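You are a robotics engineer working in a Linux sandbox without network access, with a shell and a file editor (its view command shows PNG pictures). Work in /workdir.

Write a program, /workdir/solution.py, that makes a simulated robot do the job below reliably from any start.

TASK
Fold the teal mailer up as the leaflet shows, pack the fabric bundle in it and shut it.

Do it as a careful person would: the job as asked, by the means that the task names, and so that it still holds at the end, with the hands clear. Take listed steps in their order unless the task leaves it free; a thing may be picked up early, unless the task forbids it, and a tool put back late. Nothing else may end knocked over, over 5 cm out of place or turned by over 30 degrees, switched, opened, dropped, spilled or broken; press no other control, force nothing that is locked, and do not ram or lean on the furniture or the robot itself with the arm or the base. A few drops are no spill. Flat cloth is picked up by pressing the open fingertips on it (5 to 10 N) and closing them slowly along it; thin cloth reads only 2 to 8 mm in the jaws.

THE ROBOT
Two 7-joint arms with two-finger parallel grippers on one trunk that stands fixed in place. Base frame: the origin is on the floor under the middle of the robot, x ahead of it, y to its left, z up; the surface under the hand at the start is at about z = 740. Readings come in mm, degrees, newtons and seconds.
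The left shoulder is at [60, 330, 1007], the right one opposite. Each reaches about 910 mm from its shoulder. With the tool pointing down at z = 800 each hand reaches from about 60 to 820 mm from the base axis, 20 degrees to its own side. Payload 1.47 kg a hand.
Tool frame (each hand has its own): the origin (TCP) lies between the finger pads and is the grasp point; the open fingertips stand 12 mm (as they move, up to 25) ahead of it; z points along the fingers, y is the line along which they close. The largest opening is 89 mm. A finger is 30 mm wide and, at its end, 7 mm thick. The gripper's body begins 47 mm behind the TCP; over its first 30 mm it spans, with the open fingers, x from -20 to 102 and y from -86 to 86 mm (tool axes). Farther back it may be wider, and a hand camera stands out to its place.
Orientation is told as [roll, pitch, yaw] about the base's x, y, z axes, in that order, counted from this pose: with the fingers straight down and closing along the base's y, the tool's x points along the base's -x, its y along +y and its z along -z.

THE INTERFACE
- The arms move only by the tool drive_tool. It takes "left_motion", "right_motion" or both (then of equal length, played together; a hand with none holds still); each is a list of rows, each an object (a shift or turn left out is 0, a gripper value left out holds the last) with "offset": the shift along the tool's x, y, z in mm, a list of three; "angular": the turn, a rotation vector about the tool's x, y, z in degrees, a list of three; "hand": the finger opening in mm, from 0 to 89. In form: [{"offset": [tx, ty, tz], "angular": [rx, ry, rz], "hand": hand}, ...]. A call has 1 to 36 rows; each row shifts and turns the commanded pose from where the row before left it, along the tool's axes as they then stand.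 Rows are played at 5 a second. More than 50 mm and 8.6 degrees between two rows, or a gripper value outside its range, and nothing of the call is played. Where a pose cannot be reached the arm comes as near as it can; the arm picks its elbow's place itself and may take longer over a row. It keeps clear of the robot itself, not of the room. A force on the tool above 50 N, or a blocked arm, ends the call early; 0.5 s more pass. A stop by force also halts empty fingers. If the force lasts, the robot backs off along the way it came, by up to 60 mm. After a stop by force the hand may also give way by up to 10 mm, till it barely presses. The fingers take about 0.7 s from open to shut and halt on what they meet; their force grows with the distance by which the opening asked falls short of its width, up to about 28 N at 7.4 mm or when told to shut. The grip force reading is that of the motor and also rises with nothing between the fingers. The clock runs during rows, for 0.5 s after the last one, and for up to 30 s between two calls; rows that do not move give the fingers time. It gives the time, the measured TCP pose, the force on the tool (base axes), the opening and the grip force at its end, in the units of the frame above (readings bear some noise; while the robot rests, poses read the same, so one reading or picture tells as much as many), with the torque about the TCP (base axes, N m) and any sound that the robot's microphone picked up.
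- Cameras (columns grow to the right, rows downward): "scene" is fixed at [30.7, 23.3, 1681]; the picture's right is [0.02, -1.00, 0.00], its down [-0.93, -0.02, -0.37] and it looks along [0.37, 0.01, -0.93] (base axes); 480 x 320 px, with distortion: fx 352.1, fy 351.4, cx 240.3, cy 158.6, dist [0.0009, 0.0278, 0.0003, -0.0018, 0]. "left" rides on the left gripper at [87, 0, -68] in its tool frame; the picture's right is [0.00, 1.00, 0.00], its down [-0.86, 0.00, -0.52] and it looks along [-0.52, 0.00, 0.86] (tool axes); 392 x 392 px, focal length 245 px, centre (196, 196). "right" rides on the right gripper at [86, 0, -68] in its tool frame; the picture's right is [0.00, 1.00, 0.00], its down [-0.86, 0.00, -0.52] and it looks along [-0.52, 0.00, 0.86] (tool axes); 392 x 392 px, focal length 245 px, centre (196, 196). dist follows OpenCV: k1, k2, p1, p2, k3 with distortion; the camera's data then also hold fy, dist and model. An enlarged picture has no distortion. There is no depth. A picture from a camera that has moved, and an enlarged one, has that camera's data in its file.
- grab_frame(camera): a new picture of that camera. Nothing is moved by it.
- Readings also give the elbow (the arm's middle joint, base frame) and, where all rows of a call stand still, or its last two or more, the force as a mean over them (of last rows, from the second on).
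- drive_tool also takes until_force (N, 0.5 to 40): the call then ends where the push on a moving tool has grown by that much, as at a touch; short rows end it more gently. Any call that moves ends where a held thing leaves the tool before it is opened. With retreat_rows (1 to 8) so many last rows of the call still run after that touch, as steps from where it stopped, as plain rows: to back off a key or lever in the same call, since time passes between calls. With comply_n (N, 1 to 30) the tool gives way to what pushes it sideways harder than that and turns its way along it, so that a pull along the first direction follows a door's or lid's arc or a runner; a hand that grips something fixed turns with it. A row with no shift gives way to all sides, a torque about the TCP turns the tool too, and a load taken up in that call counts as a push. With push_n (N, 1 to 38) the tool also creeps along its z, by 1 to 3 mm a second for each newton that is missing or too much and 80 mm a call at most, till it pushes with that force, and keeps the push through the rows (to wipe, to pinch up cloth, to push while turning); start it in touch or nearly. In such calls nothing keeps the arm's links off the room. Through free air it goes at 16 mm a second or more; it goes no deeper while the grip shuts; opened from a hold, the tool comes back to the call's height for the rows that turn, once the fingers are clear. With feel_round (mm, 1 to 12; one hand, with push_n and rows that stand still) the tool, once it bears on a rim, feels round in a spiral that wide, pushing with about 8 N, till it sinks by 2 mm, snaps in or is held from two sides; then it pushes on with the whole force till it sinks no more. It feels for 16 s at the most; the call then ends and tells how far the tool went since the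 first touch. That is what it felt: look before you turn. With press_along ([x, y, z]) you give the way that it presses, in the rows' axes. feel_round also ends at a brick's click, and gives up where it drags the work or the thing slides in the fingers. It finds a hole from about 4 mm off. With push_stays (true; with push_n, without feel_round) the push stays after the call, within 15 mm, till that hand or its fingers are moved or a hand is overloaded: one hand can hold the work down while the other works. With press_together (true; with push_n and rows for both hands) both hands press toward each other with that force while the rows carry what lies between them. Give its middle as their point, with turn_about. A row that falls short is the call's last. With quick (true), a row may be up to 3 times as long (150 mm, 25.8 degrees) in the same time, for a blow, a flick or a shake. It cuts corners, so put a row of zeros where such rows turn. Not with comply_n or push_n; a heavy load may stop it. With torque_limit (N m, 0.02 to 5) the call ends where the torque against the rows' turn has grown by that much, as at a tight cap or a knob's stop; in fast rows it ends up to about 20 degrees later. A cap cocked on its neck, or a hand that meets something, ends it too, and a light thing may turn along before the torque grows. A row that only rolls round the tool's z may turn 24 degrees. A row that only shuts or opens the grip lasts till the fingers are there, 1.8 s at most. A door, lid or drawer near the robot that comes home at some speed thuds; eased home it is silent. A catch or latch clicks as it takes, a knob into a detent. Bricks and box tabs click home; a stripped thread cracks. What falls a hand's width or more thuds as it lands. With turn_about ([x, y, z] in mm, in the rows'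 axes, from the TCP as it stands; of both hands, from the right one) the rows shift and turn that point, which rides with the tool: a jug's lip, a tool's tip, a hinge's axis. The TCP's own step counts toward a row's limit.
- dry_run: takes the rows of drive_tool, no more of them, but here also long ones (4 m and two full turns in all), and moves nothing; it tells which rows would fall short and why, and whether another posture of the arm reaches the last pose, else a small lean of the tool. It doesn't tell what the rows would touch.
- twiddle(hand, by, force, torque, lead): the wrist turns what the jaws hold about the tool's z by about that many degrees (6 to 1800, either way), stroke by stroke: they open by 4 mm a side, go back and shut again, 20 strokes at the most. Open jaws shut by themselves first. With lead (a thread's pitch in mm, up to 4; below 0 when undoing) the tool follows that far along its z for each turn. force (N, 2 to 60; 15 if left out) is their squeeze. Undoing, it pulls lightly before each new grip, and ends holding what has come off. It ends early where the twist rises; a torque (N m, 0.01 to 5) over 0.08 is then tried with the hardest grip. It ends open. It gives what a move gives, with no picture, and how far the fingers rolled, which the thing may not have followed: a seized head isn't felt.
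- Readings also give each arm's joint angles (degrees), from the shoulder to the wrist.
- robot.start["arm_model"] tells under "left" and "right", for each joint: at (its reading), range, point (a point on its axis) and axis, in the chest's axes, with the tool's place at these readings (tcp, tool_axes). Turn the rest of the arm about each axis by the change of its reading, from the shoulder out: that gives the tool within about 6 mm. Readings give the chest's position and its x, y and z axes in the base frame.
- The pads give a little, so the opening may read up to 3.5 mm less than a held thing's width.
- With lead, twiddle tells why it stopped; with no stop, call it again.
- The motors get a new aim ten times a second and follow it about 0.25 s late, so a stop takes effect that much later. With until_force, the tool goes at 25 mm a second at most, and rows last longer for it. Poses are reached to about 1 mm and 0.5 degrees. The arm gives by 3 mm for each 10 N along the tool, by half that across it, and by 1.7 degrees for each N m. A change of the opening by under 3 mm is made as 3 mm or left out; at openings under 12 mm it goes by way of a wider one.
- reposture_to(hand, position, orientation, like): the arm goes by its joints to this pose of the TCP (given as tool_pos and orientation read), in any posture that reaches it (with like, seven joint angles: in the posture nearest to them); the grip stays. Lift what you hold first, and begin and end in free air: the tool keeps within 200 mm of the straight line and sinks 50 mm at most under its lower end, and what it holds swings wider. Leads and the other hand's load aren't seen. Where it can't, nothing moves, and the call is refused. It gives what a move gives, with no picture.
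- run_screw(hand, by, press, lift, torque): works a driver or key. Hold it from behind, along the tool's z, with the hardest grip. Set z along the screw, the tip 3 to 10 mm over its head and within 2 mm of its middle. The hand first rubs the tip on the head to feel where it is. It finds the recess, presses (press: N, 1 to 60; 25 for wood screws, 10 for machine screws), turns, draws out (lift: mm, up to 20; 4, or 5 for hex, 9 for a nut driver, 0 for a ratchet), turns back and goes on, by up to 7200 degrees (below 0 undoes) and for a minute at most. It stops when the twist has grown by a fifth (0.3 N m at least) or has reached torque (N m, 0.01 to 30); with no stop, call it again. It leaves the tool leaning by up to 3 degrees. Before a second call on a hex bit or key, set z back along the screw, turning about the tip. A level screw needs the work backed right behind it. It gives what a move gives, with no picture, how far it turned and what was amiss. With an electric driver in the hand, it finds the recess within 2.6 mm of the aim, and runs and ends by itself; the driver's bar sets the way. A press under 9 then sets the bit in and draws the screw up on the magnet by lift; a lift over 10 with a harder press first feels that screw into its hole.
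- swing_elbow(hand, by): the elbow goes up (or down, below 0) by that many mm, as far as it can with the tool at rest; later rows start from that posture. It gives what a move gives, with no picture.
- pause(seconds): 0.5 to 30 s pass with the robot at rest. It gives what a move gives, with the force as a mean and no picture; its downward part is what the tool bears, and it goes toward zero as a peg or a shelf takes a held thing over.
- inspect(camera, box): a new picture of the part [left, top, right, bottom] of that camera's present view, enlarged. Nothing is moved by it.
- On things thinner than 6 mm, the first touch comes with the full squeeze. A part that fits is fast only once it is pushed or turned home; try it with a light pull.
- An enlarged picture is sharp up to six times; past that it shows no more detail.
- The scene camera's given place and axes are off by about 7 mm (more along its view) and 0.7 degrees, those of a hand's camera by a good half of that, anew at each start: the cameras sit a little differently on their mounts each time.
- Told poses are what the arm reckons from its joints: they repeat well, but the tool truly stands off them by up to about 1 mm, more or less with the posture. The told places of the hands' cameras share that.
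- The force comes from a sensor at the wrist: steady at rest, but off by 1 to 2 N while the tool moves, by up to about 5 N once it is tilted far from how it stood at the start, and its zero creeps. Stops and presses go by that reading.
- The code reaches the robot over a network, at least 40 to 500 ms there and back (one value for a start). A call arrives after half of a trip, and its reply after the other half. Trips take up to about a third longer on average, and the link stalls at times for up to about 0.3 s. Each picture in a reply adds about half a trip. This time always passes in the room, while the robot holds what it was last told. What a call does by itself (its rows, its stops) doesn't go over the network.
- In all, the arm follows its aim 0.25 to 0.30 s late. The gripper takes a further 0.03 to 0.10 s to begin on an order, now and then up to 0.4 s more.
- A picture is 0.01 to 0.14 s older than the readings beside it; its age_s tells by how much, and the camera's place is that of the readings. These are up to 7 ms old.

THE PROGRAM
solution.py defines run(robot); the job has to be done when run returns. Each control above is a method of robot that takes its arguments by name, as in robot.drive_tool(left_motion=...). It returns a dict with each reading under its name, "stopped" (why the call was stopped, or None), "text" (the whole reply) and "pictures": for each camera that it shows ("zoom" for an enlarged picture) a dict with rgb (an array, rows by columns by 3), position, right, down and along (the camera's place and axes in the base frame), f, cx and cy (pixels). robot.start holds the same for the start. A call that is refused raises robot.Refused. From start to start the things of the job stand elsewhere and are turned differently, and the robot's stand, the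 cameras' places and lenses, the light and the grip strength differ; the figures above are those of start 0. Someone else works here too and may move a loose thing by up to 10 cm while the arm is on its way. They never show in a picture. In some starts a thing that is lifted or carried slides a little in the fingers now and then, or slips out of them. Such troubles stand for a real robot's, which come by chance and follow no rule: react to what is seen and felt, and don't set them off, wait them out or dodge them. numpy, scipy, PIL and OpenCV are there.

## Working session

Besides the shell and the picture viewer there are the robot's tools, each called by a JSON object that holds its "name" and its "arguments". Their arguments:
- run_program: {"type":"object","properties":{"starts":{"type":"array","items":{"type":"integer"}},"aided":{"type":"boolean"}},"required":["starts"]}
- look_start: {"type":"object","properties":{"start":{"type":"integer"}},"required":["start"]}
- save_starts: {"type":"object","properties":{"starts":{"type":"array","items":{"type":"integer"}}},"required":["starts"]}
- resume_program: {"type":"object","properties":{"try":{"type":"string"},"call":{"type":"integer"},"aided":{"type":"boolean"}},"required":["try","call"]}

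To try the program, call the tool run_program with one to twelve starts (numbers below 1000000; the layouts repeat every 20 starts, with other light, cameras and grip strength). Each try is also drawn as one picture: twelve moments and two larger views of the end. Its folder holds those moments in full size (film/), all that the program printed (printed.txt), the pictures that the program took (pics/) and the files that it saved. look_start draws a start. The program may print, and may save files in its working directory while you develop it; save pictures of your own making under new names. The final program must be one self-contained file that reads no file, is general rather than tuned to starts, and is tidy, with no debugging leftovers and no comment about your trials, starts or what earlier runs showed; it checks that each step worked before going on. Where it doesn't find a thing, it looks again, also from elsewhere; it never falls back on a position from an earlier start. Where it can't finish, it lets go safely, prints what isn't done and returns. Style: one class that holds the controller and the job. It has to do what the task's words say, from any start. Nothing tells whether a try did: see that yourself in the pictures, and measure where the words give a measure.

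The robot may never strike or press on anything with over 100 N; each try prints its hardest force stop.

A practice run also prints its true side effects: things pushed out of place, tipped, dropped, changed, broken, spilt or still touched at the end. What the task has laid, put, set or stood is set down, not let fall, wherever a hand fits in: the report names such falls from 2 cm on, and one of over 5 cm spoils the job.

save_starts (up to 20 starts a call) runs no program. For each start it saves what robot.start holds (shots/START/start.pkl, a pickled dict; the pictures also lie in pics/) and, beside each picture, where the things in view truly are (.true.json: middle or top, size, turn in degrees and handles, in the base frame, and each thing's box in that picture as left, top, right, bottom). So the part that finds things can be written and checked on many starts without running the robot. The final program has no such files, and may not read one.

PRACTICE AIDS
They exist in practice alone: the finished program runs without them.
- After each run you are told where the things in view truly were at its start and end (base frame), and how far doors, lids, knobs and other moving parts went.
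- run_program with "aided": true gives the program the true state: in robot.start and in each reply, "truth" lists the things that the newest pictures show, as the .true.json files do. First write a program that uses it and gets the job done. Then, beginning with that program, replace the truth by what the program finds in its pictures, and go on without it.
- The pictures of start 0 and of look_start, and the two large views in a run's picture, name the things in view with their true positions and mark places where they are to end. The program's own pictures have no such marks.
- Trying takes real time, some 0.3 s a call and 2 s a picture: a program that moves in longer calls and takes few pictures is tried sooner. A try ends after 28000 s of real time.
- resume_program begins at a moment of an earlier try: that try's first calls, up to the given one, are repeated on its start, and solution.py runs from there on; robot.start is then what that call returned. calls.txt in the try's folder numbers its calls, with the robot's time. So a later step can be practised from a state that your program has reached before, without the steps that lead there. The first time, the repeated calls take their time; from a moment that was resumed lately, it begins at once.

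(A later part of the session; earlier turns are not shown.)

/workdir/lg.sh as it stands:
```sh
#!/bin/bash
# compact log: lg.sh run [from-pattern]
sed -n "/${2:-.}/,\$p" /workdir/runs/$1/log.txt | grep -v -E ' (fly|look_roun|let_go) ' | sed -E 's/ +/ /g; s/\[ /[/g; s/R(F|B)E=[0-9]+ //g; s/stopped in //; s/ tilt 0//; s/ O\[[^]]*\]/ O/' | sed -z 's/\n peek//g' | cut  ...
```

{"name": "run_program", "arguments": {"starts": [40,41,42,43,44,46,47,50], "aided": true}}

```text
start 40: the program ran to its end; ended at 839 s after 360 calls; force stops 0; side effects: none; picture: runs/064_start40/film.png
truly, at the start (base frame, mm): teal mailer middle [299.0, 100.0, 741.0], turned -92.0 degrees; fabric bundle middle [391.0, -175.0, 755.0], turned -163.0 degrees; teal mailer inside top [303.0, 100.0, 743.0], turned -92.0 degrees; teal mailer left back ear middle [380.0, 220.0, 741.0], turned to 0.0 degrees (shut 90.0, open 0.0); teal mailer left lid wing middle [458.0, 202.0, 741.0], turned to 0.0 degrees (shut 90.0, open 0.0); teal mailer right lid wing middle [449.0, -15.0, 741.0], turned to 0.0 degrees (shut 90.0, open 0.0); teal mailer right back ear middle [370.0, -26.0, 741.0], turned to 0.0 degrees (shut 90.0, open 0.0); teal mailer left outer wall middle [304.0, 227.0, 741.0], turned to 0.0 degrees (shut 90.0, open 0.0); teal mailer back wall middle [376.0, 97.0, 741.0], turned to -0.0 degrees (shut 90.0, open 0.0); teal mailer lid middle [452.0, 94.0, 741.0], turned to -0.0 degrees (shut 90.0, open 0.0); teal mailer left wall top middle [305.0, 254.0, 741.0], turned to 0.0 degrees (shut 90.0, open 0.0); teal mailer right inner wall middle [292.0, -80.0, 741.0], turned to 0.0 degrees (shut 90.0, open 0.0); teal mailer left inner wall middle [306.0,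 280.0, 741.0], turned to 0.0 degrees (shut 90.0, open 0.0); teal mailer right wall top middle [293.0, -54.0, 741.0], turned to 0.0 degrees (shut 90.0, open 0.0); teal mailer tuck flap middle [524.0, 91.0, 741.0], turned to -0.0 degrees (shut 90.0, open 0.0); teal mailer right outer wall middle [294.0, -27.0, 741.0], turned to 0.0 degrees (shut 90.0, open 0.0)
truly, at the end (base frame, mm): teal mailer inside top [368.0, 0.0, 743.0], turned -90.0 degrees; teal mailer left wall top middle [365.0, 100.0, 789.0], turned to 88.3 degrees (shut 90.0, open 0.0); teal mailer left lid wing middle [364.0, 91.0, 769.0], turned to 92.4 degrees (shut 90.0, open 0.0); teal mailer right wall top middle [364.0, -100.0, 789.0], turned to 88.4 degrees (shut 90.0, open 0.0); teal mailer left outer wall middle [365.0, 103.0, 765.0], turned to 89.4 degrees (shut 90.0, open 0.0); teal mailer left inner wall middle [365.0, 96.0, 766.0], turned to 90.8 degrees (shut 90.0, open 0.0); teal mailer lid middle [365.0, 0.0, 786.0], turned to 91.2 degrees (shut 90.0, open 0.0); teal mailer right lid wing middle [364.0, -93.0, 769.0], turned to 88.6 degrees (shut 90.0, open 0.0); teal mailer right outer wall middle [364.0, -104.0, 765.0], turned to 89.4 degrees (shut 90.0, open 0.0); teal mailer right inner wall middle [364.0, -97.0, 766.0], turned to 90.7 degrees (shut 90.0, open 0.0); teal mailer back wall middle [418.0, 0.0, 765.0], turned to 91.3 degrees (shut 90.0, open 0.0); teal mailer front wall middle [310.0, 0.0, 765.0], turned to 89.2 degrees (shut 90.0, open 0.0); leaflet middle [744.0, 90.0, 873.0], turned -95.0 degrees
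truly, parts that move: teal mailer left back ear turns from 90 (shut) to 0 (open) degrees: 0 at the start, -68 to 119.6 on the way, 89.4 at the end; teal mailer left lid wing turns from 90 (shut) to 0 (open) degrees: 0 at the start, 0 to 166 on the way, 92.4 at the end; teal mailer right lid wing turns from 90 (shut) to 0 (open) degrees: 0 at the start, 0 to 88.6 on the way, 88.6 at the end; teal mailer right back ear turns from 90 (shut) to 0 (open) degrees: 0 at the start, -68 to 120.6 on the way, 89.4 at the end; teal mailer left outer wall turns from 90 (shut) to 0 (open) degrees: 0 at the start, 0 to 90.6 on the way, 89.4 at the end; teal mailer back wall turns from 90 (shut) to 0 (open) degrees: -0 at the start, -0 to 160.7 on the way, 91.3 at the end; teal mailer lid turns from 90 (shut) to 0 (open) degrees: -0 at the start, -16.7 to 91.3 on the way, 91.2 at the end; teal mailer left wall top turns from 90 (shut) to 0 (open) degrees: 0 at the start, 0 to 89.7 on the way, 88.3 at the end
Trouble while trying to pack the bundle: stopped in row 31 (right hand): the held thing left the tool; the commanded pose is now the measured one
The mailer is folded, packed and shut.

start 41: the program ran to its end; ended at 813 s after 369 calls; force stops 1, the hardest at 50 N; side effects: none; picture: runs/064_start41/film.png
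truly, at the start (base frame, mm): teal mailer middle [352.0, 102.0, 741.0], turned -91.0 degrees; fabric bundle middle [412.0, -163.0, 755.0], turned 81.0 degrees; teal mailer inside top [356.0, 102.0, 743.0], turned -91.0 degrees; teal mailer left back ear middle [432.0, 223.0, 741.0], turned to 0.0 degrees (shut 90.0, open 0.0); teal mailer left inner wall middle [357.0, 282.0, 741.0], turned to 0.0 degrees (shut 90.0, open 0.0); teal mailer left lid wing middle [510.0, 207.0, 741.0], turned to 0.0 degrees (shut 90.0, open 0.0); teal mailer left wall top middle [356.0, 256.0, 741.0], turned to 0.0 degrees (shut 90.0, open 0.0); teal mailer right inner wall middle [348.0, -78.0, 741.0], turned to 0.0 degrees (shut 90.0, open 0.0); teal mailer right back ear middle [425.0, -23.0, 741.0], turned to 0.0 degrees (shut 90.0, open 0.0); teal mailer left outer wall middle [356.0, 229.0, 741.0], turned to 0.0 degrees (shut 90.0, open 0.0); teal mailer right wall top middle [348.0, -52.0, 741.0], turned to 0.0 degrees (shut 90.0, open 0.0); teal mailer right lid wing middle [504.0, -11.0, 741.0], turned to 0.0 degrees (shut 90.0, open 0.0); teal mailer right outer wall middle [349.0, -25.0, 741.0], turned to 0.0 degrees (shut 90.0, open 0.0); leaflet middle [703.0, 189.0, 873.0], turned -83.0 degrees; teal mailer left front ear middle [279.0, 227.0, 741.0], turned to -0.0 degrees (shut 90.0, open 0.0); teal mailer right front ear middle [273.0, -19.0, 741.0], turned to -0.0 degrees (shut 90.0, open 0.0)
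truly, at the end (base frame, mm): teal mailer inside top [375.0, 0.0, 743.0], turned -91.0 degrees; teal mailer left wall top middle [372.0, 100.0, 789.0], turned to 90.4 degrees (shut 90.0, open 0.0); teal mailer left lid wing middle [372.0, 92.0, 769.0], turned to 88.6 degrees (shut 90.0, open 0.0); teal mailer left outer wall middle [372.0, 104.0, 765.0], turned to 89.4 degrees (shut 90.0, open 0.0); teal mailer left inner wall middle [372.0, 96.0, 765.0], turned to 88.8 degrees (shut 90.0, open 0.0); teal mailer right wall top middle [370.0, -100.0, 789.0], turned to 87.6 degrees (shut 90.0, open 0.0); teal mailer lid middle [371.0, 0.0, 786.0], turned to 91.1 degrees (shut 90.0, open 0.0); teal mailer right lid wing middle [369.0, -92.0, 769.0], turned to 88.6 degrees (shut 90.0, open 0.0); teal mailer right outer wall middle [370.0, -103.0, 765.0], turned to 89.4 degrees (shut 90.0, open 0.0); teal mailer right inner wall middle [370.0, -96.0, 766.0], turned to 91.5 degrees (shut 90.0, open 0.0); teal mailer back wall middle [424.0, -1.0, 765.0], turned to 91.4 degrees (shut 90.0, open 0.0); teal mailer front wall middle [317.0, 1.0, 765.0], turned to 89.1 degrees (shut 90.0, open 0.0); teal mailer tuck flap middle [320.0, 0.0, 764.0], turned to 88.3 degrees (shut 90.0, open 0.0); leaflet middle [703.0, 189.0, 873.0], turned -83.0 degrees
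truly, parts that move: teal mailer left back ear turns from 90 (shut) to 0 (open) degrees: 0 at the start, -65 to 122.6 on the way, 89.4 at the end; teal mailer left inner wall turns from 90 (shut) to 0 (open) degrees: 0 at the start, 0 to 109.8 on the way, 88.8 at the end; teal mailer left lid wing turns from 90 (shut) to 0 (open) degrees: 0 at the start, 0 to 88.6 on the way, 88.6 at the end; teal mailer left wall top turns from 90 (shut) to 0 (open) degrees: 0 at the start, 0 to 92.1 on the way, 90.4 at the end; teal mailer right inner wall turns from 90 (shut) to 0 (open) degrees: 0 at the start, 0 to 109.5 on the way, 91.5 at the end; teal mailer right back ear turns from 90 (shut) to 0 (open) degrees: 0 at the start, -65 to 118.3 on the way, 89.4 at the end; teal mailer left outer wall turns from 90 (shut) to 0 (open) degrees: 0 at the start, -0.1 to 90.6 on the way, 89.4 at the end; teal mailer right wall top turns from 90 (shut) to 0 (open) degrees: 0 at the start, -0.4 to 87.7 on the way, 87.6 at the end
The mailer is folded, packed and shut.

start 42: the program ran to its end; ended at 886 s after 370 calls; force stops 1, the hardest at 50 N; side effects: none; picture: runs/064_start42/film.png
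truly, at the start (base frame, mm): teal mailer middle [419.0, 33.0, 741.0], turned 11.0 degrees; fabric bundle middle [565.0, -135.0, 755.0], turned -44.0 degrees; teal mailer inside top [418.0, 37.0, 743.0], turned 11.0 degrees; teal mailer back wall middle [404.0, 109.0, 741.0], turned to -0.0 degrees (shut 90.0, open 0.0); teal mailer lid middle [389.0, 184.0, 741.0], turned to -0.0 degrees (shut 90.0, open 0.0); teal mailer right back ear middle [525.0, 132.0, 741.0], turned to 0.0 degrees (shut 90.0, open 0.0); teal mailer right lid wing middle [495.0, 207.0, 741.0], turned to 0.0 degrees (shut 90.0, open 0.0); teal mailer right outer wall middle [543.0, 58.0, 741.0], turned to 0.0 degrees (shut 90.0, open 0.0); teal mailer tuck flap middle [375.0, 255.0, 741.0], turned to -0.0 degrees (shut 90.0, open 0.0); teal mailer right wall top middle [570.0, 64.0, 741.0], turned to 0.0 degrees (shut 90.0, open 0.0); teal mailer left lid wing middle [282.0, 164.0, 741.0], turned to 0.0 degrees (shut 90.0, open 0.0); teal mailer left back ear middle [283.0, 84.0, 741.0], turned to 0.0 degrees (shut 90.0, open 0.0); teal mailer right inner wall middle [596.0, 69.0, 741.0], turned to 0.0 degrees (shut 90.0, open 0.0); teal mailer front wall middle [434.0, -42.0, 741.0], turned to 0.0 degrees (shut 90.0, open 0.0); teal mailer right front ear middle [555.0, -17.0, 741.0], turned to -0.0 degrees (shut 90.0, open 0.0); teal mailer left outer wall middle [294.0, 8.0, 741.0], turned to -0.0 degrees (shut 90.0, open 0.0)
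truly, at the end (base frame, mm): teal mailer inside top [372.0, -1.0, 743.0], turned -91.0 degrees; teal mailer left wall top middle [369.0, 100.0, 789.0], turned to 90.5 degrees (shut 90.0, open 0.0); teal mailer left lid wing middle [369.0, 92.0, 769.0], turned to 88.6 degrees (shut 90.0, open 0.0); teal mailer left outer wall middle [369.0, 103.0, 765.0], turned to 89.4 degrees (shut 90.0, open 0.0); teal mailer left inner wall middle [369.0, 96.0, 765.0], turned to 88.6 degrees (shut 90.0, open 0.0); teal mailer right wall top middle [366.0, -101.0, 788.0], turned to 91.1 degrees (shut 90.0, open 0.0); teal mailer lid middle [368.0, -1.0, 786.0], turned to 91.2 degrees (shut 90.0, open 0.0); teal mailer right lid wing middle [366.0, -93.0, 769.0], turned to 88.6 degrees (shut 90.0, open 0.0); teal mailer right outer wall middle [366.0, -104.0, 765.0], turned to 89.4 degrees (shut 90.0, open 0.0); teal mailer right inner wall middle [367.0, -97.0, 765.0], turned to 88.1 degrees (shut 90.0, open 0.0); teal mailer back wall middle [421.0, -1.0, 765.0], turned to 91.4 degrees (shut 90.0, open 0.0); teal mailer front wall middle [313.0, 0.0, 765.0], turned to 89.1 degrees (shut 90.0, open 0.0); teal mailer tuck flap middle [316.0, 0.0, 764.0], turned to 88.3 degrees (shut 90.0, open 0.0); leaflet middle [815.0, 88.0, 873.0], turned -91.0 degrees
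truly, parts that move: teal mailer back wall turns from 90 (shut) to 0 (open) degrees: -0 at the start, -0 to 160.6 on the way, 91.4 at the end; teal mailer lid turns from 90 (shut) to 0 (open) degrees: -0 at the start, -17.9 to 91.2 on the way, 91.2 at the end; teal mailer right back ear turns from 90 (shut) to 0 (open) degrees: 0 at the start, -67.8 to 120 on the way, 89.4 at the end; teal mailer right lid wing turns from 90 (shut) to 0 (open) degrees: 0 at the start, 0 to 88.7 on the way, 88.6 at the end; teal mailer right outer wall turns from 90 (shut) to 0 (open) degrees: 0 at the start, -0.3 to 90.6 on the way, 89.4 at the end; teal mailer tuck flap turns from 90 (shut) to 0 (open) degrees: -0 at the start, -0.3 to 112.4 on the way, 88.3 at the end; teal mailer right wall top turns from 90 (shut) to 0 (open) degrees: 0 at the start, -0.4 to 99 on the way, 91.1 at the end; teal mailer left lid wing turns from 90 (shut) to 0 (open) degrees: 0 at the start, 0 to 88.6 on the way, 88.6 at the end
The mailer is folded, packed and shut.

start 43: the program ran to its end; ended at 780 s after 358 calls; force stops 0; side effects: none; picture: runs/064_start43/film.png
truly, at the start (base frame, mm): teal mailer middle [351.0, 117.0, 741.0], turned -124.0 degrees; fabric bundle middle [409.0, -164.0, 755.0], turned 4.0 degrees; teal mailer inside top [354.0, 114.0, 743.0], turned -124.0 degrees; teal mailer right lid wing middle [417.0, -61.0, 741.0], turned to 0.0 degrees (shut 90.0, open 0.0); teal mailer right back ear middle [344.0, -28.0, 741.0], turned to 0.0 degrees (shut 90.0, open 0.0); teal mailer tuck flap middle [537.0, -11.0, 741.0], turned to -0.0 degrees (shut 90.0, open 0.0); teal mailer lid middle [477.0, 30.0, 741.0], turned to -0.0 degrees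 (shut 90.0, open 0.0); teal mailer left outer wall middle [423.0, 221.0, 741.0], turned to 0.0 degrees (shut 90.0, open 0.0); teal mailer left wall top middle [438.0, 243.0, 741.0], turned to 0.0 degrees (shut 90.0, open 0.0); teal mailer left front ear middle [358.0, 261.0, 741.0], turned to -0.0 degrees (shut 90.0, open 0.0); teal mailer left inner wall middle [453.0, 265.0, 741.0], turned to 0.0 degrees (shut 90.0, open 0.0); teal mailer left back ear middle [483.0, 175.0, 741.0], turned to 0.0 degrees (shut 90.0, open 0.0); teal mailer back wall middle [415.0, 73.0, 741.0], turned to -0.0 degrees (shut 90.0, open 0.0); teal mailer right wall top middle [264.0, -10.0, 741.0], turned to 0.0 degrees (shut 90.0, open 0.0); teal mailer right inner wall middle [249.0, -32.0, 741.0], turned to 0.0 degrees (shut 90.0, open 0.0); teal mailer right outer wall middle [279.0, 12.0, 741.0], turned to 0.0 degrees (shut 90.0, open 0.0)
truly, at the end (base frame, mm): teal mailer inside top [372.0, -2.0, 743.0], turned -89.0 degrees; teal mailer left wall top middle [367.0, 98.0, 789.0], turned to 87.9 degrees (shut 90.0, open 0.0); teal mailer left lid wing middle [366.0, 90.0, 769.0], turned to 88.6 degrees (shut 90.0, open 0.0); teal mailer right wall top middle [369.0, -103.0, 789.0], turned to 90.0 degrees (shut 90.0, open 0.0); teal mailer left outer wall middle [367.0, 101.0, 765.0], turned to 89.4 degrees (shut 90.0, open 0.0); teal mailer left inner wall middle [367.0, 94.0, 766.0], turned to 91.3 degrees (shut 90.0, open 0.0); teal mailer lid middle [368.0, -3.0, 786.0], turned to 91.0 degrees (shut 90.0, open 0.0); teal mailer right lid wing middle [369.0, -95.0, 769.0], turned to 88.6 degrees (shut 90.0, open 0.0); teal mailer right outer wall middle [369.0, -106.0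, 765.0], turned to 89.4 degrees (shut 90.0, open 0.0); teal mailer right inner wall middle [369.0, -99.0, 765.0], turned to 89.1 degrees (shut 90.0, open 0.0); teal mailer back wall middle [421.0, -2.0, 765.0], turned to 91.5 degrees (shut 90.0, open 0.0); teal mailer front wall middle [314.0, -3.0, 765.0], turned to 89.0 degrees (shut 90.0, open 0.0); leaflet middle [731.0, 197.0, 873.0], turned -112.0 degrees
truly, parts that move: teal mailer right lid wing turns from 90 (shut) to 0 (open) degrees: 0 at the start, 0 to 88.6 on the way, 88.6 at the end; teal mailer right back ear turns from 90 (shut) to 0 (open) degrees: 0 at the start, -74.9 to 120.6 on the way, 89.4 at the end; teal mailer tuck flap turns from 90 (shut) to 0 (open) degrees: -0 at the start, -1 to 112.1 on the way, 88.5 at the end; teal mailer lid turns from 90 (shut) to 0 (open) degrees: -0 at the start, -18.3 to 91 on the way, 91 at the end; teal mailer left outer wall turns from 90 (shut) to 0 (open) degrees: 0 at the start, 0 to 90.6 on the way, 89.4 at the end; teal mailer left wall top turns from 90 (shut) to 0 (open) degrees: 0 at the start, 0 to 89 on the way, 87.9 at the end; teal mailer left front ear turns from 90 (shut) to 0 (open) degrees: -0 at the start, -70 to 149.1 on the way, 89.4 at the end; teal mailer left inner wall turns from 90 (shut) to 0 (open) degrees: 0 at the start, 0 to 109.6 on the way, 91.3 at the end
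The mailer is folded, packed and shut.

start 44: the program ran to its end; ended at 789 s after 356 calls; force stops 0; side effects: none; picture: runs/064_start44/film.png
truly, at the start (base frame, mm): teal mailer middle [326.0, 35.0, 741.0], turned -91.0 degrees; fabric bundle middle [427.0, -255.0, 755.0], turned -76.0 degrees; teal mailer inside top [330.0, 35.0, 743.0], turned -91.0 degrees; teal mailer left back ear middle [406.0, 156.0, 741.0], turned to 0.0 degrees (shut 90.0, open 0.0); teal mailer left lid wing middle [484.0, 140.0, 741.0], turned to 0.0 degrees (shut 90.0, open 0.0); teal mailer left outer wall middle [330.0, 162.0, 741.0], turned to 0.0 degrees (shut 90.0, open 0.0); teal mailer left wall top middle [330.0, 188.0, 741.0], turned to 0.0 degrees (shut 90.0, open 0.0); teal mailer left inner wall middle [331.0, 215.0, 741.0], turned to 0.0 degrees (shut 90.0, open 0.0); teal mailer back wall middle [404.0, 33.0, 741.0], turned to -0.0 degrees (shut 90.0, open 0.0); teal mailer lid middle [480.0, 31.0, 741.0], turned to -0.0 degrees (shut 90.0, open 0.0); teal mailer left front ear middle [253.0, 160.0, 741.0], turned to -0.0 degrees (shut 90.0, open 0.0); teal mailer tuck flap middle [552.0, 29.0, 741.0], turned to -0.0 degrees (shut 90.0, open 0.0); teal mailer right inner wall middle [322.0, -146.0, 741.0], turned to 0.0 degrees (shut 90.0, open 0.0); teal mailer right wall top middle [323.0, -119.0, 741.0], turned to 0.0 degrees (shut 90.0, open 0.0); teal mailer front wall middle [249.0, 37.0, 741.0], turned to -0.0 degrees (shut 90.0, open 0.0); teal mailer right back ear middle [400.0, -90.0, 741.0], turned to 0.0 degrees (shut 90.0, open 0.0)
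truly, at the end (base frame, mm): teal mailer inside top [379.0, 1.0, 743.0], turned -89.0 degrees; teal mailer left wall top middle [373.0, 101.0, 789.0], turned to 87.6 degrees (shut 90.0, open 0.0); teal mailer left lid wing middle [373.0, 93.0, 769.0], turned to 88.6 degrees (shut 90.0, open 0.0); teal mailer right wall top middle [376.0, -99.0, 789.0], turned to 85.9 degrees (shut 90.0, open 0.0); teal mailer left outer wall middle [373.0, 104.0, 765.0], turned to 89.4 degrees (shut 90.0, open 0.0); teal mailer left inner wall middle [373.0, 97.0, 766.0], turned to 91.5 degrees (shut 90.0, open 0.0); teal mailer lid middle [375.0, 1.0, 786.0], turned to 91.3 degrees (shut 90.0, open 0.0); teal mailer right lid wing middle [375.0, -92.0, 769.0], turned to 88.6 degrees (shut 90.0, open 0.0); teal mailer right inner wall middle [376.0, -96.0, 766.0], turned to 93.2 degrees (shut 90.0, open 0.0); teal mailer right outer wall middle [376.0, -103.0, 765.0], turned to 89.4 degrees (shut 90.0, open 0.0); teal mailer back wall middle [428.0, 1.0, 765.0], turned to 91.2 degrees (shut 90.0, open 0.0); teal mailer front wall middle [320.0, 0.0, 765.0], turned to 89.3 degrees (shut 90.0, open 0.0); teal mailer tuck flap middle [323.0, 0.0, 764.0], turned to 88.1 degrees (shut 90.0, open 0.0); leaflet middle [776.0, 17.0, 873.0], turned -77.0 degrees
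truly, parts that move: teal mailer left back ear turns from 90 (shut) to 0 (open) degrees: 0 at the start, -56 to 118.9 on the way, 89.4 at the end; teal mailer left lid wing turns from 90 (shut) to 0 (open) degrees: 0 at the start, 0 to 88.6 on the way, 88.6 at the end; teal mailer left outer wall turns from 90 (shut) to 0 (open) degrees: 0 at the start, 0 to 90.6 on the way, 89.4 at the end; teal mailer left wall top turns from 90 (shut) to 0 (open) degrees: 0 at the start, 0 to 97.8 on the way, 87.6 at the end; teal mailer left inner wall turns from 90 (shut) to 0 (open) degrees: 0 at the start, 0 to 109.2 on the way, 91.5 at the end; teal mailer back wall turns from 90 (shut) to 0 (open) degrees: -0 at the start, -0 to 157.2 on the way, 91.2 at the end; teal mailer lid turns from 90 (shut) to 0 (open) degrees: -0 at the start, -19.9 to 91.3 on the way, 91.3 at the end; teal mailer left front ear turns from 90 (shut) to 0 (open) degrees: -0 at the start, -69.8 to 148.5 on the way, 89.4 at the end
The mailer is folded, packed and shut.

start 46: the program ran to its end; ended at 844 s after 375 calls; force stops 2, the hardest at 50 N; side effects: none; picture: runs/064_start46/film.png
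truly, at the start (base frame, mm): teal mailer middle [441.0, 117.0, 741.0], turned -90.0 degrees; fabric bundle middle [401.0, -161.0, 755.0], turned 103.0 degrees; teal mailer inside top [445.0, 117.0, 743.0], turned -90.0 degrees; teal mailer right inner wall middle [441.0, -63.0, 741.0], turned to 0.0 degrees (shut 90.0, open 0.0); teal mailer right wall top middle [441.0, -36.0, 741.0], turned to 0.0 degrees (shut 90.0, open 0.0); teal mailer right outer wall middle [441.0, -10.0, 741.0], turned to 0.0 degrees (shut 90.0, open 0.0); teal mailer right back ear middle [517.0, -6.0, 741.0], turned to 0.0 degrees (shut 90.0, open 0.0); teal mailer right front ear middle [365.0, -6.0, 741.0], turned to -0.0 degrees (shut 90.0, open 0.0); teal mailer left outer wall middle [442.0, 244.0, 741.0], turned to 0.0 degrees (shut 90.0, open 0.0); teal mailer left front ear middle [366.0, 241.0, 741.0], turned to -0.0 degrees (shut 90.0, open 0.0); teal mailer left wall top middle [442.0, 271.0, 741.0], turned to 0.0 degrees (shut 90.0, open 0.0); teal mailer front wall middle [364.0, 118.0, 741.0], turned to 0.0 degrees (shut 90.0, open 0.0); teal mailer left back ear middle [518.0, 240.0, 741.0], turned to 0.0 degrees (shut 90.0, open 0.0); teal mailer left inner wall middle [442.0, 298.0, 741.0], turned to 0.0 degrees (shut 90.0, open 0.0); teal mailer back wall middle [519.0, 117.0, 741.0], turned to -0.0 degrees (shut 90.0, open 0.0); teal mailer right lid wing middle [596.0, 8.0, 741.0], turned to 0.0 degrees (shut 90.0, open 0.0)
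truly, at the end (base frame, mm): teal mailer inside top [372.0, 30.0, 743.0], turned -89.0 degrees; teal mailer left wall top middle [366.0, 130.0, 789.0], turned to 88.5 degrees (shut 90.0, open 0.0); teal mailer left lid wing middle [366.0, 123.0, 769.0], turned to 88.6 degrees (shut 90.0, open 0.0); teal mailer right wall top middle [370.0, -70.0, 789.0], turned to 87.5 degrees (shut 90.0, open 0.0); teal mailer left outer wall middle [366.0, 134.0, 765.0], turned to 89.4 degrees (shut 90.0, open 0.0); teal mailer left inner wall middle [366.0, 127.0, 766.0], turned to 90.7 degrees (shut 90.0, open 0.0); teal mailer lid middle [368.0, 30.0, 786.0], turned to 91.0 degrees (shut 90.0, open 0.0); teal mailer right lid wing middle [369.0, -62.0, 769.0], turned to 88.6 degrees (shut 90.0, open 0.0); teal mailer right outer wall middle [370.0, -73.0, 765.0], turned to 89.4 degrees (shut 90.0, open 0.0); teal mailer right inner wall middle [370.0, -66.0, 766.0], turned to 91.6 degrees (shut 90.0, open 0.0); teal mailer back wall middle [421.0, 31.0, 765.0], turned to 91.5 degrees (shut 90.0, open 0.0); teal mailer front wall middle [314.0, 29.0, 765.0], turned to 89.0 degrees (shut 90.0, open 0.0); leaflet middle [791.0, 159.0, 873.0], turned -92.0 degrees
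truly, parts that move: teal mailer right inner wall turns from 90 (shut) to 0 (open) degrees: 0 at the start, 0 to 108.7 on the way, 91.6 at the end; teal mailer right wall top turns from 90 (shut) to 0 (open) degrees: 0 at the start, -0.4 to 87.8 on the way, 87.5 at the end; teal mailer right outer wall turns from 90 (shut) to 0 (open) degrees: 0 at the start, -0.7 to 90.6 on the way, 89.4 at the end; teal mailer right back ear turns from 90 (shut) to 0 (open) degrees: 0 at the start, -63.1 to 121.5 on the way, 89.4 at the end; teal mailer right front ear turns from 90 (shut) to 0 (open) degrees: -0 at the start, -73.5 to 154.4 on the way, 89.4 at the end; teal mailer left outer wall turns from 90 (shut) to 0 (open) degrees: 0 at the start, 0 to 90.6 on the way, 89.4 at the end; teal mailer left front ear turns from 90 (shut) to 0 (open) degrees: -0 at the start, -73.5 to 152.1 on the way, 89.4 at the end; teal mailer left wall top turns from 90 (shut) to 0 (open) degrees: 0 at the start, -0.1 to 89.8 on the way, 88.5 at the end
The mailer is folded, packed and shut.

start 47: the program ran to its end; ended at 859 s after 366 calls; force stops 2, the hardest at 50 N; side effects: none; picture: runs/064_start47/film.png
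truly, at the start (base frame, mm): teal mailer middle [320.0, 79.0, 741.0], turned -83.0 degrees; fabric bundle middle [471.0, -246.0, 755.0], turned -4.0 degrees; teal mailer inside top [324.0, 80.0, 743.0], turned -83.0 degrees; teal mailer left lid wing middle [461.0, 206.0, 741.0], turned to 0.0 degrees (shut 90.0, open 0.0); teal mailer lid middle [472.0, 98.0, 741.0], turned to -0.0 degrees (shut 90.0, open 0.0); teal mailer tuck flap middle [544.0, 107.0, 741.0], turned to -0.0 degrees (shut 90.0, open 0.0); teal mailer left back ear middle [381.0, 211.0, 741.0], turned to 0.0 degrees (shut 90.0, open 0.0); teal mailer back wall middle [397.0, 89.0, 741.0], turned to -0.0 degrees (shut 90.0, open 0.0); leaflet middle [734.0, 186.0, 873.0], turned -72.0 degrees; teal mailer left outer wall middle [304.0, 205.0, 741.0], turned to 0.0 degrees (shut 90.0, open 0.0); teal mailer right lid wing middle [488.0, -9.0, 741.0], turned to 0.0 degrees (shut 90.0, open 0.0); teal mailer left wall top middle [301.0, 232.0, 741.0], turned to 0.0 degrees (shut 90.0, open 0.0); teal mailer left inner wall middle [298.0, 258.0, 741.0], turned to 0.0 degrees (shut 90.0, open 0.0); teal mailer right back ear middle [411.0, -33.0, 741.0], turned to 0.0 degrees (shut 90.0, open 0.0); teal mailer right inner wall middle [343.0, -99.0, 741.0], turned to 0.0 degrees (shut 90.0, open 0.0); teal mailer right wall top middle [339.0, -73.0, 741.0], turned to 0.0 degrees (shut 90.0, open 0.0)
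truly, at the end (base frame, mm): teal mailer inside top [373.0, -2.0, 743.0], turned -90.0 degrees; teal mailer left wall top middle [369.0, 98.0, 789.0], turned to 88.2 degrees (shut 90.0, open 0.0); teal mailer left lid wing middle [368.0, 90.0, 769.0], turned to 88.6 degrees (shut 90.0, open 0.0); teal mailer right wall top middle [369.0, -102.0, 789.0], turned to 87.7 degrees (shut 90.0, open 0.0); teal mailer left outer wall middle [369.0, 102.0, 765.0], turned to 89.4 degrees (shut 90.0, open 0.0); teal mailer left inner wall middle [369.0, 94.0, 766.0], turned to 90.9 degrees (shut 90.0, open 0.0); teal mailer lid middle [369.0, -2.0, 786.0], turned to 91.2 degrees (shut 90.0, open 0.0); teal mailer right lid wing middle [369.0, -94.0, 769.0], turned to 88.6 degrees (shut 90.0, open 0.0); teal mailer right outer wall middle [369.0, -106.0, 765.0], turned to 89.4 degrees (shut 90.0, open 0.0); teal mailer right inner wall middle [369.0, -98.0, 766.0], turned to 91.4 degrees (shut 90.0, open 0.0); teal mailer back wall middle [422.0, -2.0, 765.0], turned to 91.3 degrees (shut 90.0, open 0.0); teal mailer front wall middle [315.0, -2.0, 765.0], turned to 89.2 degrees (shut 90.0, open 0.0); teal mailer tuck flap middle [318.0, -2.0, 764.0], turned to 88.2 degrees (shut 90.0, open 0.0); leaflet middle [734.0, 186.0, 873.0], turned -72.0 degrees
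truly, parts that move: teal mailer left lid wing turns from 90 (shut) to 0 (open) degrees: 0 at the start, 0 to 88.6 on the way, 88.6 at the end; teal mailer lid turns from 90 (shut) to 0 (open) degrees: -0 at the start, -17.3 to 91.3 on the way, 91.2 at the end; teal mailer tuck flap turns from 90 (shut) to 0 (open) degrees: -0 at the start, -0.5 to 112.7 on the way, 88.2 at the end; teal mailer left back ear turns from 90 (shut) to 0 (open) degrees: 0 at the start, -70.2 to 119 on the way, 89.4 at the end; teal mailer back wall turns from 90 (shut) to 0 (open) degrees: -0 at the start, -0 to 161 on the way, 91.3 at the end; teal mailer left outer wall turns from 90 (shut) to 0 (open) degrees: 0 at the start, 0 to 90.6 on the way, 89.4 at the end; teal mailer right lid wing turns from 90 (shut) to 0 (open) degrees: 0 at the start, 0 to 88.6 on the way, 88.6 at the end; teal mailer left wall top turns from 90 (shut) to 0 (open) degrees: 0 at the start, 0 to 92.3 on the way, 88.2 at the end
The mailer is folded, packed and shut.

start 50: the program ran to its end; ended at 965 s after 505 calls; force stops 1, the hardest at 50 N; side effects: none; picture: runs/064_start50/film.png
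truly, at the start (base frame, mm): teal mailer middle [294.0, 185.0, 741.0], turned -101.0 degrees; fabric bundle middle [368.0, -117.0, 755.0], turned 174.0 degrees; teal mailer inside top [298.0, 184.0, 743.0], turned -101.0 degrees; teal mailer left back ear middle [393.0, 291.0, 741.0], turned to 0.0 degrees (shut 90.0, open 0.0); teal mailer left lid wing middle [467.0, 261.0, 741.0], turned to 0.0 degrees (shut 90.0, open 0.0); teal mailer left wall top middle [324.0, 336.0, 741.0], turned to 0.0 degrees (shut 90.0, open 0.0); teal mailer left outer wall middle [319.0, 309.0, 741.0], turned to 0.0 degrees (shut 90.0, open 0.0); teal mailer left inner wall middle [329.0, 362.0, 741.0], turned to 0.0 degrees (shut 90.0, open 0.0); teal mailer right lid wing middle [424.0, 48.0, 741.0], turned to 0.0 degrees (shut 90.0, open 0.0); teal mailer back wall middle [370.0, 170.0, 741.0], turned to -0.0 degrees (shut 90.0, open 0.0); teal mailer lid middle [444.0, 155.0, 741.0], turned to -0.0 degrees (shut 90.0, open 0.0); teal mailer right back ear middle [344.0, 49.0, 741.0], turned to 0.0 degrees (shut 90.0, open 0.0); teal mailer left front ear middle [243.0, 321.0, 741.0], turned to -0.0 degrees (shut 90.0, open 0.0); teal mailer tuck flap middle [515.0, 140.0, 741.0], turned to -0.0 degrees (shut 90.0, open 0.0); leaflet middle [710.0, 122.0, 873.0], turned -85.0 degrees; teal mailer front wall middle [218.0, 200.0, 741.0], turned to 0.0 degrees (shut 90.0, open 0.0)
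truly, at the end (base frame, mm): teal mailer inside top [373.0, -1.0, 743.0], turned -90.0 degrees; teal mailer left wall top middle [370.0, 99.0, 789.0], turned to 89.5 degrees (shut 90.0, open 0.0); teal mailer left lid wing middle [369.0, 91.0, 769.0], turned to 89.3 degrees (shut 90.0, open 0.0); teal mailer left outer wall middle [370.0, 102.0, 765.0], turned to 89.4 degrees (shut 90.0, open 0.0); teal mailer left inner wall middle [370.0, 95.0, 766.0], turned to 89.7 degrees (shut 90.0, open 0.0); teal mailer right wall top middle [369.0, -101.0, 789.0], turned to 87.6 degrees (shut 90.0, open 0.0); teal mailer lid middle [370.0, -1.0, 786.0], turned to 91.2 degrees (shut 90.0, open 0.0); teal mailer right lid wing middle [368.0, -93.0, 769.0], turned to 88.6 degrees (shut 90.0, open 0.0); teal mailer right outer wall middle [369.0, -105.0, 765.0], turned to 89.4 degrees (shut 90.0, open 0.0); teal mailer right inner wall middle [369.0, -97.0, 766.0], turned to 91.5 degrees (shut 90.0, open 0.0); teal mailer back wall middle [423.0, -1.0, 765.0], turned to 91.3 degrees (shut 90.0, open 0.0); teal mailer front wall middle [315.0, -1.0, 765.0], turned to 89.2 degrees (shut 90.0, open 0.0); teal mailer tuck flap middle [318.0, -1.0, 764.0], turned to 88.2 degrees (shut 90.0, open 0.0); leaflet middle [710.0, 122.0, 873.0], turned -85.0 degrees
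truly, parts that move: teal mailer left back ear turns from 90 (shut) to 0 (open) degrees: 0 at the start, -64.8 to 120 on the way, 89.4 at the end; teal mailer left lid wing turns from 90 (shut) to 0 (open) degrees: 0 at the start, 0 to 89.4 on the way, 89.3 at the end; teal mailer left wall top turns from 90 (shut) to 0 (open) degrees: 0 at the start, 0 to 90.1 on the way, 89.5 at the end; teal mailer left outer wall turns from 90 (shut) to 0 (open) degrees: 0 at the start, -0.1 to 90.6 on the way, 89.4 at the end; teal mailer left inner wall turns from 90 (shut) to 0 (open) degrees: 0 at the start, 0 to 101.7 on the way, 89.7 at the end; teal mailer right lid wing turns from 90 (shut) to 0 (open) degrees: 0 at the start, 0 to 88.6 on the way, 88.6 at the end; teal mailer back wall turns from 90 (shut) to 0 (open) degrees: -0 at the start, -0 to 159.8 on the way, 91.3 at the end; teal mailer lid turns from 90 (shut) to 0 (open) degrees: -0 at the start, -17.2 to 91.3 on the way, 91.2 at the end
Trouble while trying to raise the left wall: the fingers meet nothing to push on
Trouble while trying to pack the bundle: the bundle could not be gripped
Trouble while trying to pack the bundle: stopped in row 8 (right hand): the held thing left the tool; the commanded pose is now the measured one
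The mailer is folded, packed and shut.
```

```bash
cd /workdir; cp -r job dev/job_064; for s in 40 41 42 43 44 46 47 50; do echo == $s; grep -E '^#[0-9]' runs/064_start$s/log.txt | sed -E 's/^#[0-9]+ call [0-9]+ t[0-9]+ ([^:]*):.*/\1/' | uniq -c | awk '$1>1'; grep -B1 -A1 'passed its limit' runs/064_start$s/log.txt | grep -E '^  [0-9]' | awk '{printf "%s ", $2}'; echo; done; W=175 ./lg.sh 064_start40 'lean the lid back' | sed '/bend the tuck/q' | sed -E 's/(L|R)(OW|WT|IW|FE|BE)=[0-9]+(\([-+0-9]+\))? ?//g'
```

```text
== 40

== 41
      2 raise the left wall
raise_sid raise_sid 
== 42
nudge roll_side 
== 43

== 44

== 46
      2 raise the right wall
raise_sid raise_sid 
== 47
nudge roll_side 
== 50
      3 raise the left wall
      3 pack the bundle
raise_sid raise_sid 
#19 call 271 t702 lean the lid back: place [365.6 2.3 0.7] err [0.6 1. 0.1] match 0.87 L=-17(+3) T=38(-4) LW=92(-5) RW=88(-4) 
 273 helper_as H[305.7 122.7 247.9]F[-0.4 0.2 0.1]g89 OF[0.6 0.1 0.4]g89
 278 take_bund H[520.7 255.4 50.9]F[-0.5 0.2 0.1]g80 OF[0.2 -0.2 0.5]g89
 279 take_bund H[521. 255.2 19. ]F[-0.3 0.1 0.2]g80 OF[0.2 0.1 0.5]g89
 281 grip_bund H[520.9 255.2 12.4]F[-0.6 0.5 0.5]g52 OF[0.1 0. 0.5]g89
 STOP row 31 (right hand): the held thing left the tool; the commanded pose is now the measured one
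 282 pack_bund H[-0.9 -0.2 33.7]F[-0.3 0.3 1.7]g36 OF[0.2 0. 0.3]g89
#20 call 287 t743 pack the bundle: place [365.7 1.9 0.7] err [0.7 0.5 0.1] match 0.90 FW=90 BW=89 L=-17(+4) T=38(-4) LW=92(-5) RW=88(-4) RIW
 288 helper_as H[-62.2 123.4 247. ]F[-0.7 0.2 0.1]g89 OF[-0.3 0.1 0.4]g89
 292 bend_tuck H[35.9 0.6 191.8]F[-0.5 -0.3 -0.1]g89 OF[0.3 -0.2 0.4]g89
#21 call 296 t763 bend the tuck again: place [365.7 2.5 0.7] err [-0.3 0.9 0.1] match 0.95 FW=90 BW=90 L=-4 T=53(-3) LW=92(-5) RW=88(-4) RIW
```

View /workdir/runs/064_start40/film.png

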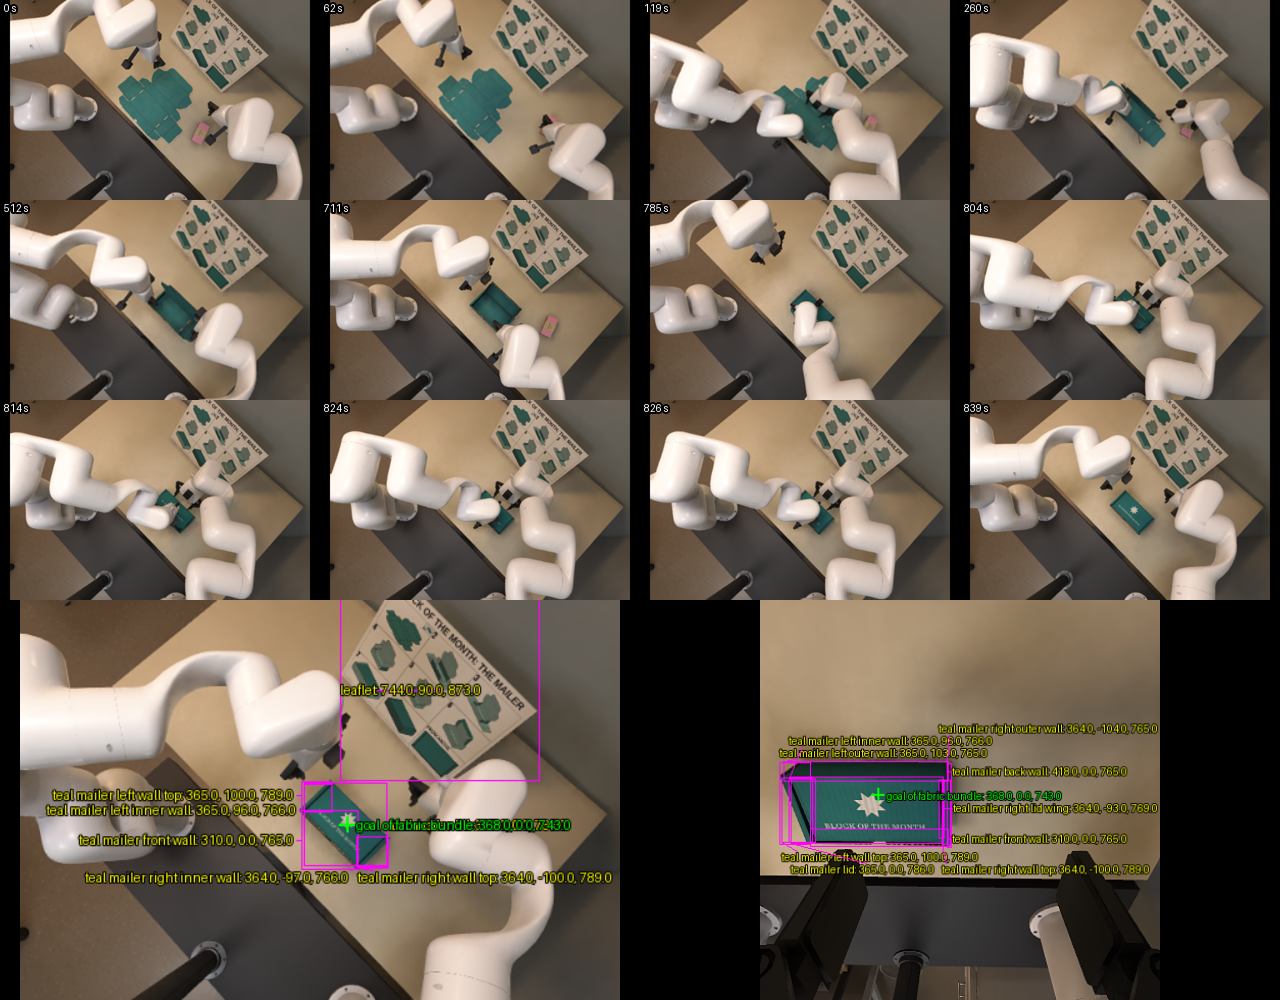

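```bash
cd /workdir && W=165 ./lg.sh 064_start50 'lean the lid back' | sed '/bend the tuck/q' | sed -E 's/(L|R)(OW|WT|IW|FE|BE|W)=[0-9]+(\([-+0-9]+\))? ?//g; s/ OF\[.*//' | grep -v helper_as | head -70; python3 - <<'EOF'
import pickle,glob
for f in sorted(glob.glob('/workdir/runs/064_start50/sv*.pkl')):
    S=pickle.load(open(f,'rb')); b=S['things'].get('fabric bundle')
    if b: print(f[-8:],S['name'][:12],b['centre'],b.get('yaw'),b.get('tilt'))
EOF
```

```text
#21 call 321 t746 lean the lid back: place [365.2 0.8 -0.2] err [0.2 -0.2 0.4] match 0.87 L=-17(+3) T=38(-3) R
 328 take_bund H[522.4 254.6 50.8]F[-0.2 0.2 0.5]g80
 329 take_bund H[522.3 254.6 19.1]F[0. 0.5 0.6]g80
 331 take_bund H[521.9 254.4 122.1]F[-0.3 0.5 0.6]g89
 336 take_bund H[522.5 255.6 50.9]F[0. 0.6 0.6]g80
 337 take_bund H[522.2 255.5 19.1]F[0. 0.5 0.4]g80
 339 take_bund H[522.1 255.5 122. ]F[-0.1 0.4 0.1]g89
 344 take_bund H[522.9 255.3 51.2]F[0.2 0.5 0.3]g80
 345 take_bund H[522.9 254.9 19.2]F[0. 0.4 0.5]g80
 347 take_bund H[522.2 255.6 122.5]F[-0.3 0.6 0.4]g89
 352 take_bund H[523. 255.7 50.9]F[0. 0.4 0.6]g80
 353 take_bund H[522.6 255.8 18.6]F[-0.1 0.3 0.6]g80
 355 take_bund H[522.2 256. 122.5]F[-0.3 0.5 0.1]g89
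 360 take_bund H[522.7 255.3 51.1]F[0. 0.2 0.6]g80
 361 take_bund H[522.7 254.8 19.3]F[0. 0.4 0.2]g80
 363 take_bund H[522.1 254.9 122.9]F[-0.2 0.4 0.5]g89
#22 call 369 t803 pack the bundle: place [364.7 0.8 -0.3] err [-0.3 -0. 0.3] match 0.94 FW=90 BW=89 L=-17 T=38(-3) RI
 374 take_bund H[522.2 255.4 50.9]F[0.5 0.2 0.8]g80
 375 take_bund H[521.7 254.9 18.6]F[0.1 0.3 0.4]g80
 377 take_bund H[521.3 255.6 121.4]F[-0.1 0.4 -0.2]g89
 382 take_bund H[522.2 255.5 50.7]F[-0.1 0.2 0.6]g80
 383 take_bund H[522.3 255.3 18.7]F[-0.2 0.4 0.3]g80
 385 take_bund H[522.4 254.6 123.1]F[0.3 0.2 0.8]g89
 390 take_bund H[523.2 255.4 51.4]F[0.2 0.3 0.8]g80
 391 take_bund H[522.3 255.5 18.5]F[-0.1 0.3 0.8]g80
 393 take_bund H[522.3 254.9 122.8]F[-0.3 0.5 0.5]g89
 398 take_bund H[521.9 254.4 51.4]F[0.1 0.2 0.8]g80
 399 take_bund H[521.6 254.4 18.8]F[0. 0.3 0.5]g80
 401 grip_bund H[521.9 254.8 12.2]F[0.5 0.5 0.6]g52
 STOP row 8 (right hand): the held thing left the tool; the commanded pose is now the measured one
 402 pack_bund H[161.8 252.2 30.3]F[-0.5 1. 1.4]g36
#23 call 407 t844 pack the bundle: place [364.5 0.9 -0.4] err [-0.5 0.1 0.2] match 0.94 FW=90 BW=89 L=-17 T=38(-3) RI
 412 take_bund H[525.4 266. 49.8]F[0.4 0.6 0.8]g80
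 413 take_bund H[524.7 265.8 17.9]F[0.2 0.3 0.7]g80
 415 take_bund H[525.1 265.9 121.5]F[0.2 0.6 0.6]g89
 420 take_bund H[524.5 266. 51.1]F[0. 0.2 0.3]g80
 421 take_bund H[523.7 266. 18.7]F[0.2 0.4 0.8]g80
 423 grip_bund H[523.6 265.9 12.3]F[0.3 0.2 0.9]g52
 424 pack_bund H[-0.5 -0.7 29.5]F[0. 0.3 0. ]g52
 STOP row 3 (right hand): the force on the tool changed by as much as was asked; the commanded pose now lies on the
 425 pack_bund H[-0.4 -0.9 22. ]F[-0.1 0.8 1.1]g52
 426 pack_bund H[-31.2 0. 123.8]F[0.3 0.6 0.3]g59
#24 call 430 t877 pack the bundle: place [366.3 1. 0.1] err [-0.7 -0. 0.1] match 0.89 FW=90 BW=89 L=-17(+3) T=38(-3) 
 435 bend_tuck H[39.2 0.3 192.4]F[0.3 0.3 0.4]g89
#25 call 439 t897 bend the tuck again: place [366.5 1. 0.1] err [-0.7 0. 0.3] match 0.96 FW=90 BW=90 L=-5 T=53(-4) RW
sv01.pkl start [368.0, -117.0, 755.0] 174.0 0
sv02.pkl clear the bu [522.0, -254.0, 755.0] 174.0 0
sv03.pkl lay the blan [522.0, -254.0, 755.0] 174.0 0
sv04.pkl raise the fr [522.0, -254.0, 755.0] 174.0 0
sv05.pkl crease the f [522.0, -254.0, 755.0] 174.0 0
sv06.pkl draw the mai [522.0, -254.0, 755.0] 174.0 0
sv07.pkl fold the bac [522.0, -254.0, 755.0] 174.0 0
sv08.pkl carry the ma [522.0, -254.0, 755.0] 174.0 0
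sv09.pkl fold the rig [522.0, -254.0, 755.0] 174.0 0
sv10.pkl fold the lef [522.0, -254.0, 755.0] 174.0 0
sv11.pkl raise the le [522.0, -254.0, 755.0] 174.0 0
sv12.pkl raise the le [522.0, -254.0, 755.0] 174.0 0
sv13.pkl raise the le [522.0, -254.0, 755.0] 174.0 0
sv14.pkl square the w [522.0, -254.0, 755.0] 174.0 0
sv15.pkl roll the lef [522.0, -254.0, 755.0] 174.0 0
sv16.pkl raise the ri [522.0, -254.0, 755.0] 174.0 0
sv17.pkl roll the rig [522.0, -254.0, 755.0] 174.0 0
sv18.pkl fold the tuc [522.0, -254.0, 755.0] 174.0 0
sv19.pkl fold the rig [522.0, -254.0, 755.0] 174.0 0
sv20.pkl fold the lef [522.0, -254.0, 755.0] 174.0 0
sv21.pkl lean the lid [522.0, -254.0, 755.0] 174.0 0
sv22.pkl pack the bun [522.0, -254.0, 755.0] 174.0 0
sv23.pkl pack the bun [525.0, -265.0, 755.0] -165.0 0
sv24.pkl pack the bun [366.0, 3.0, 758.0] -90.0 0
sv25.pkl bend the tuc [366.0, 3.0, 758.0] -90.0 0
```

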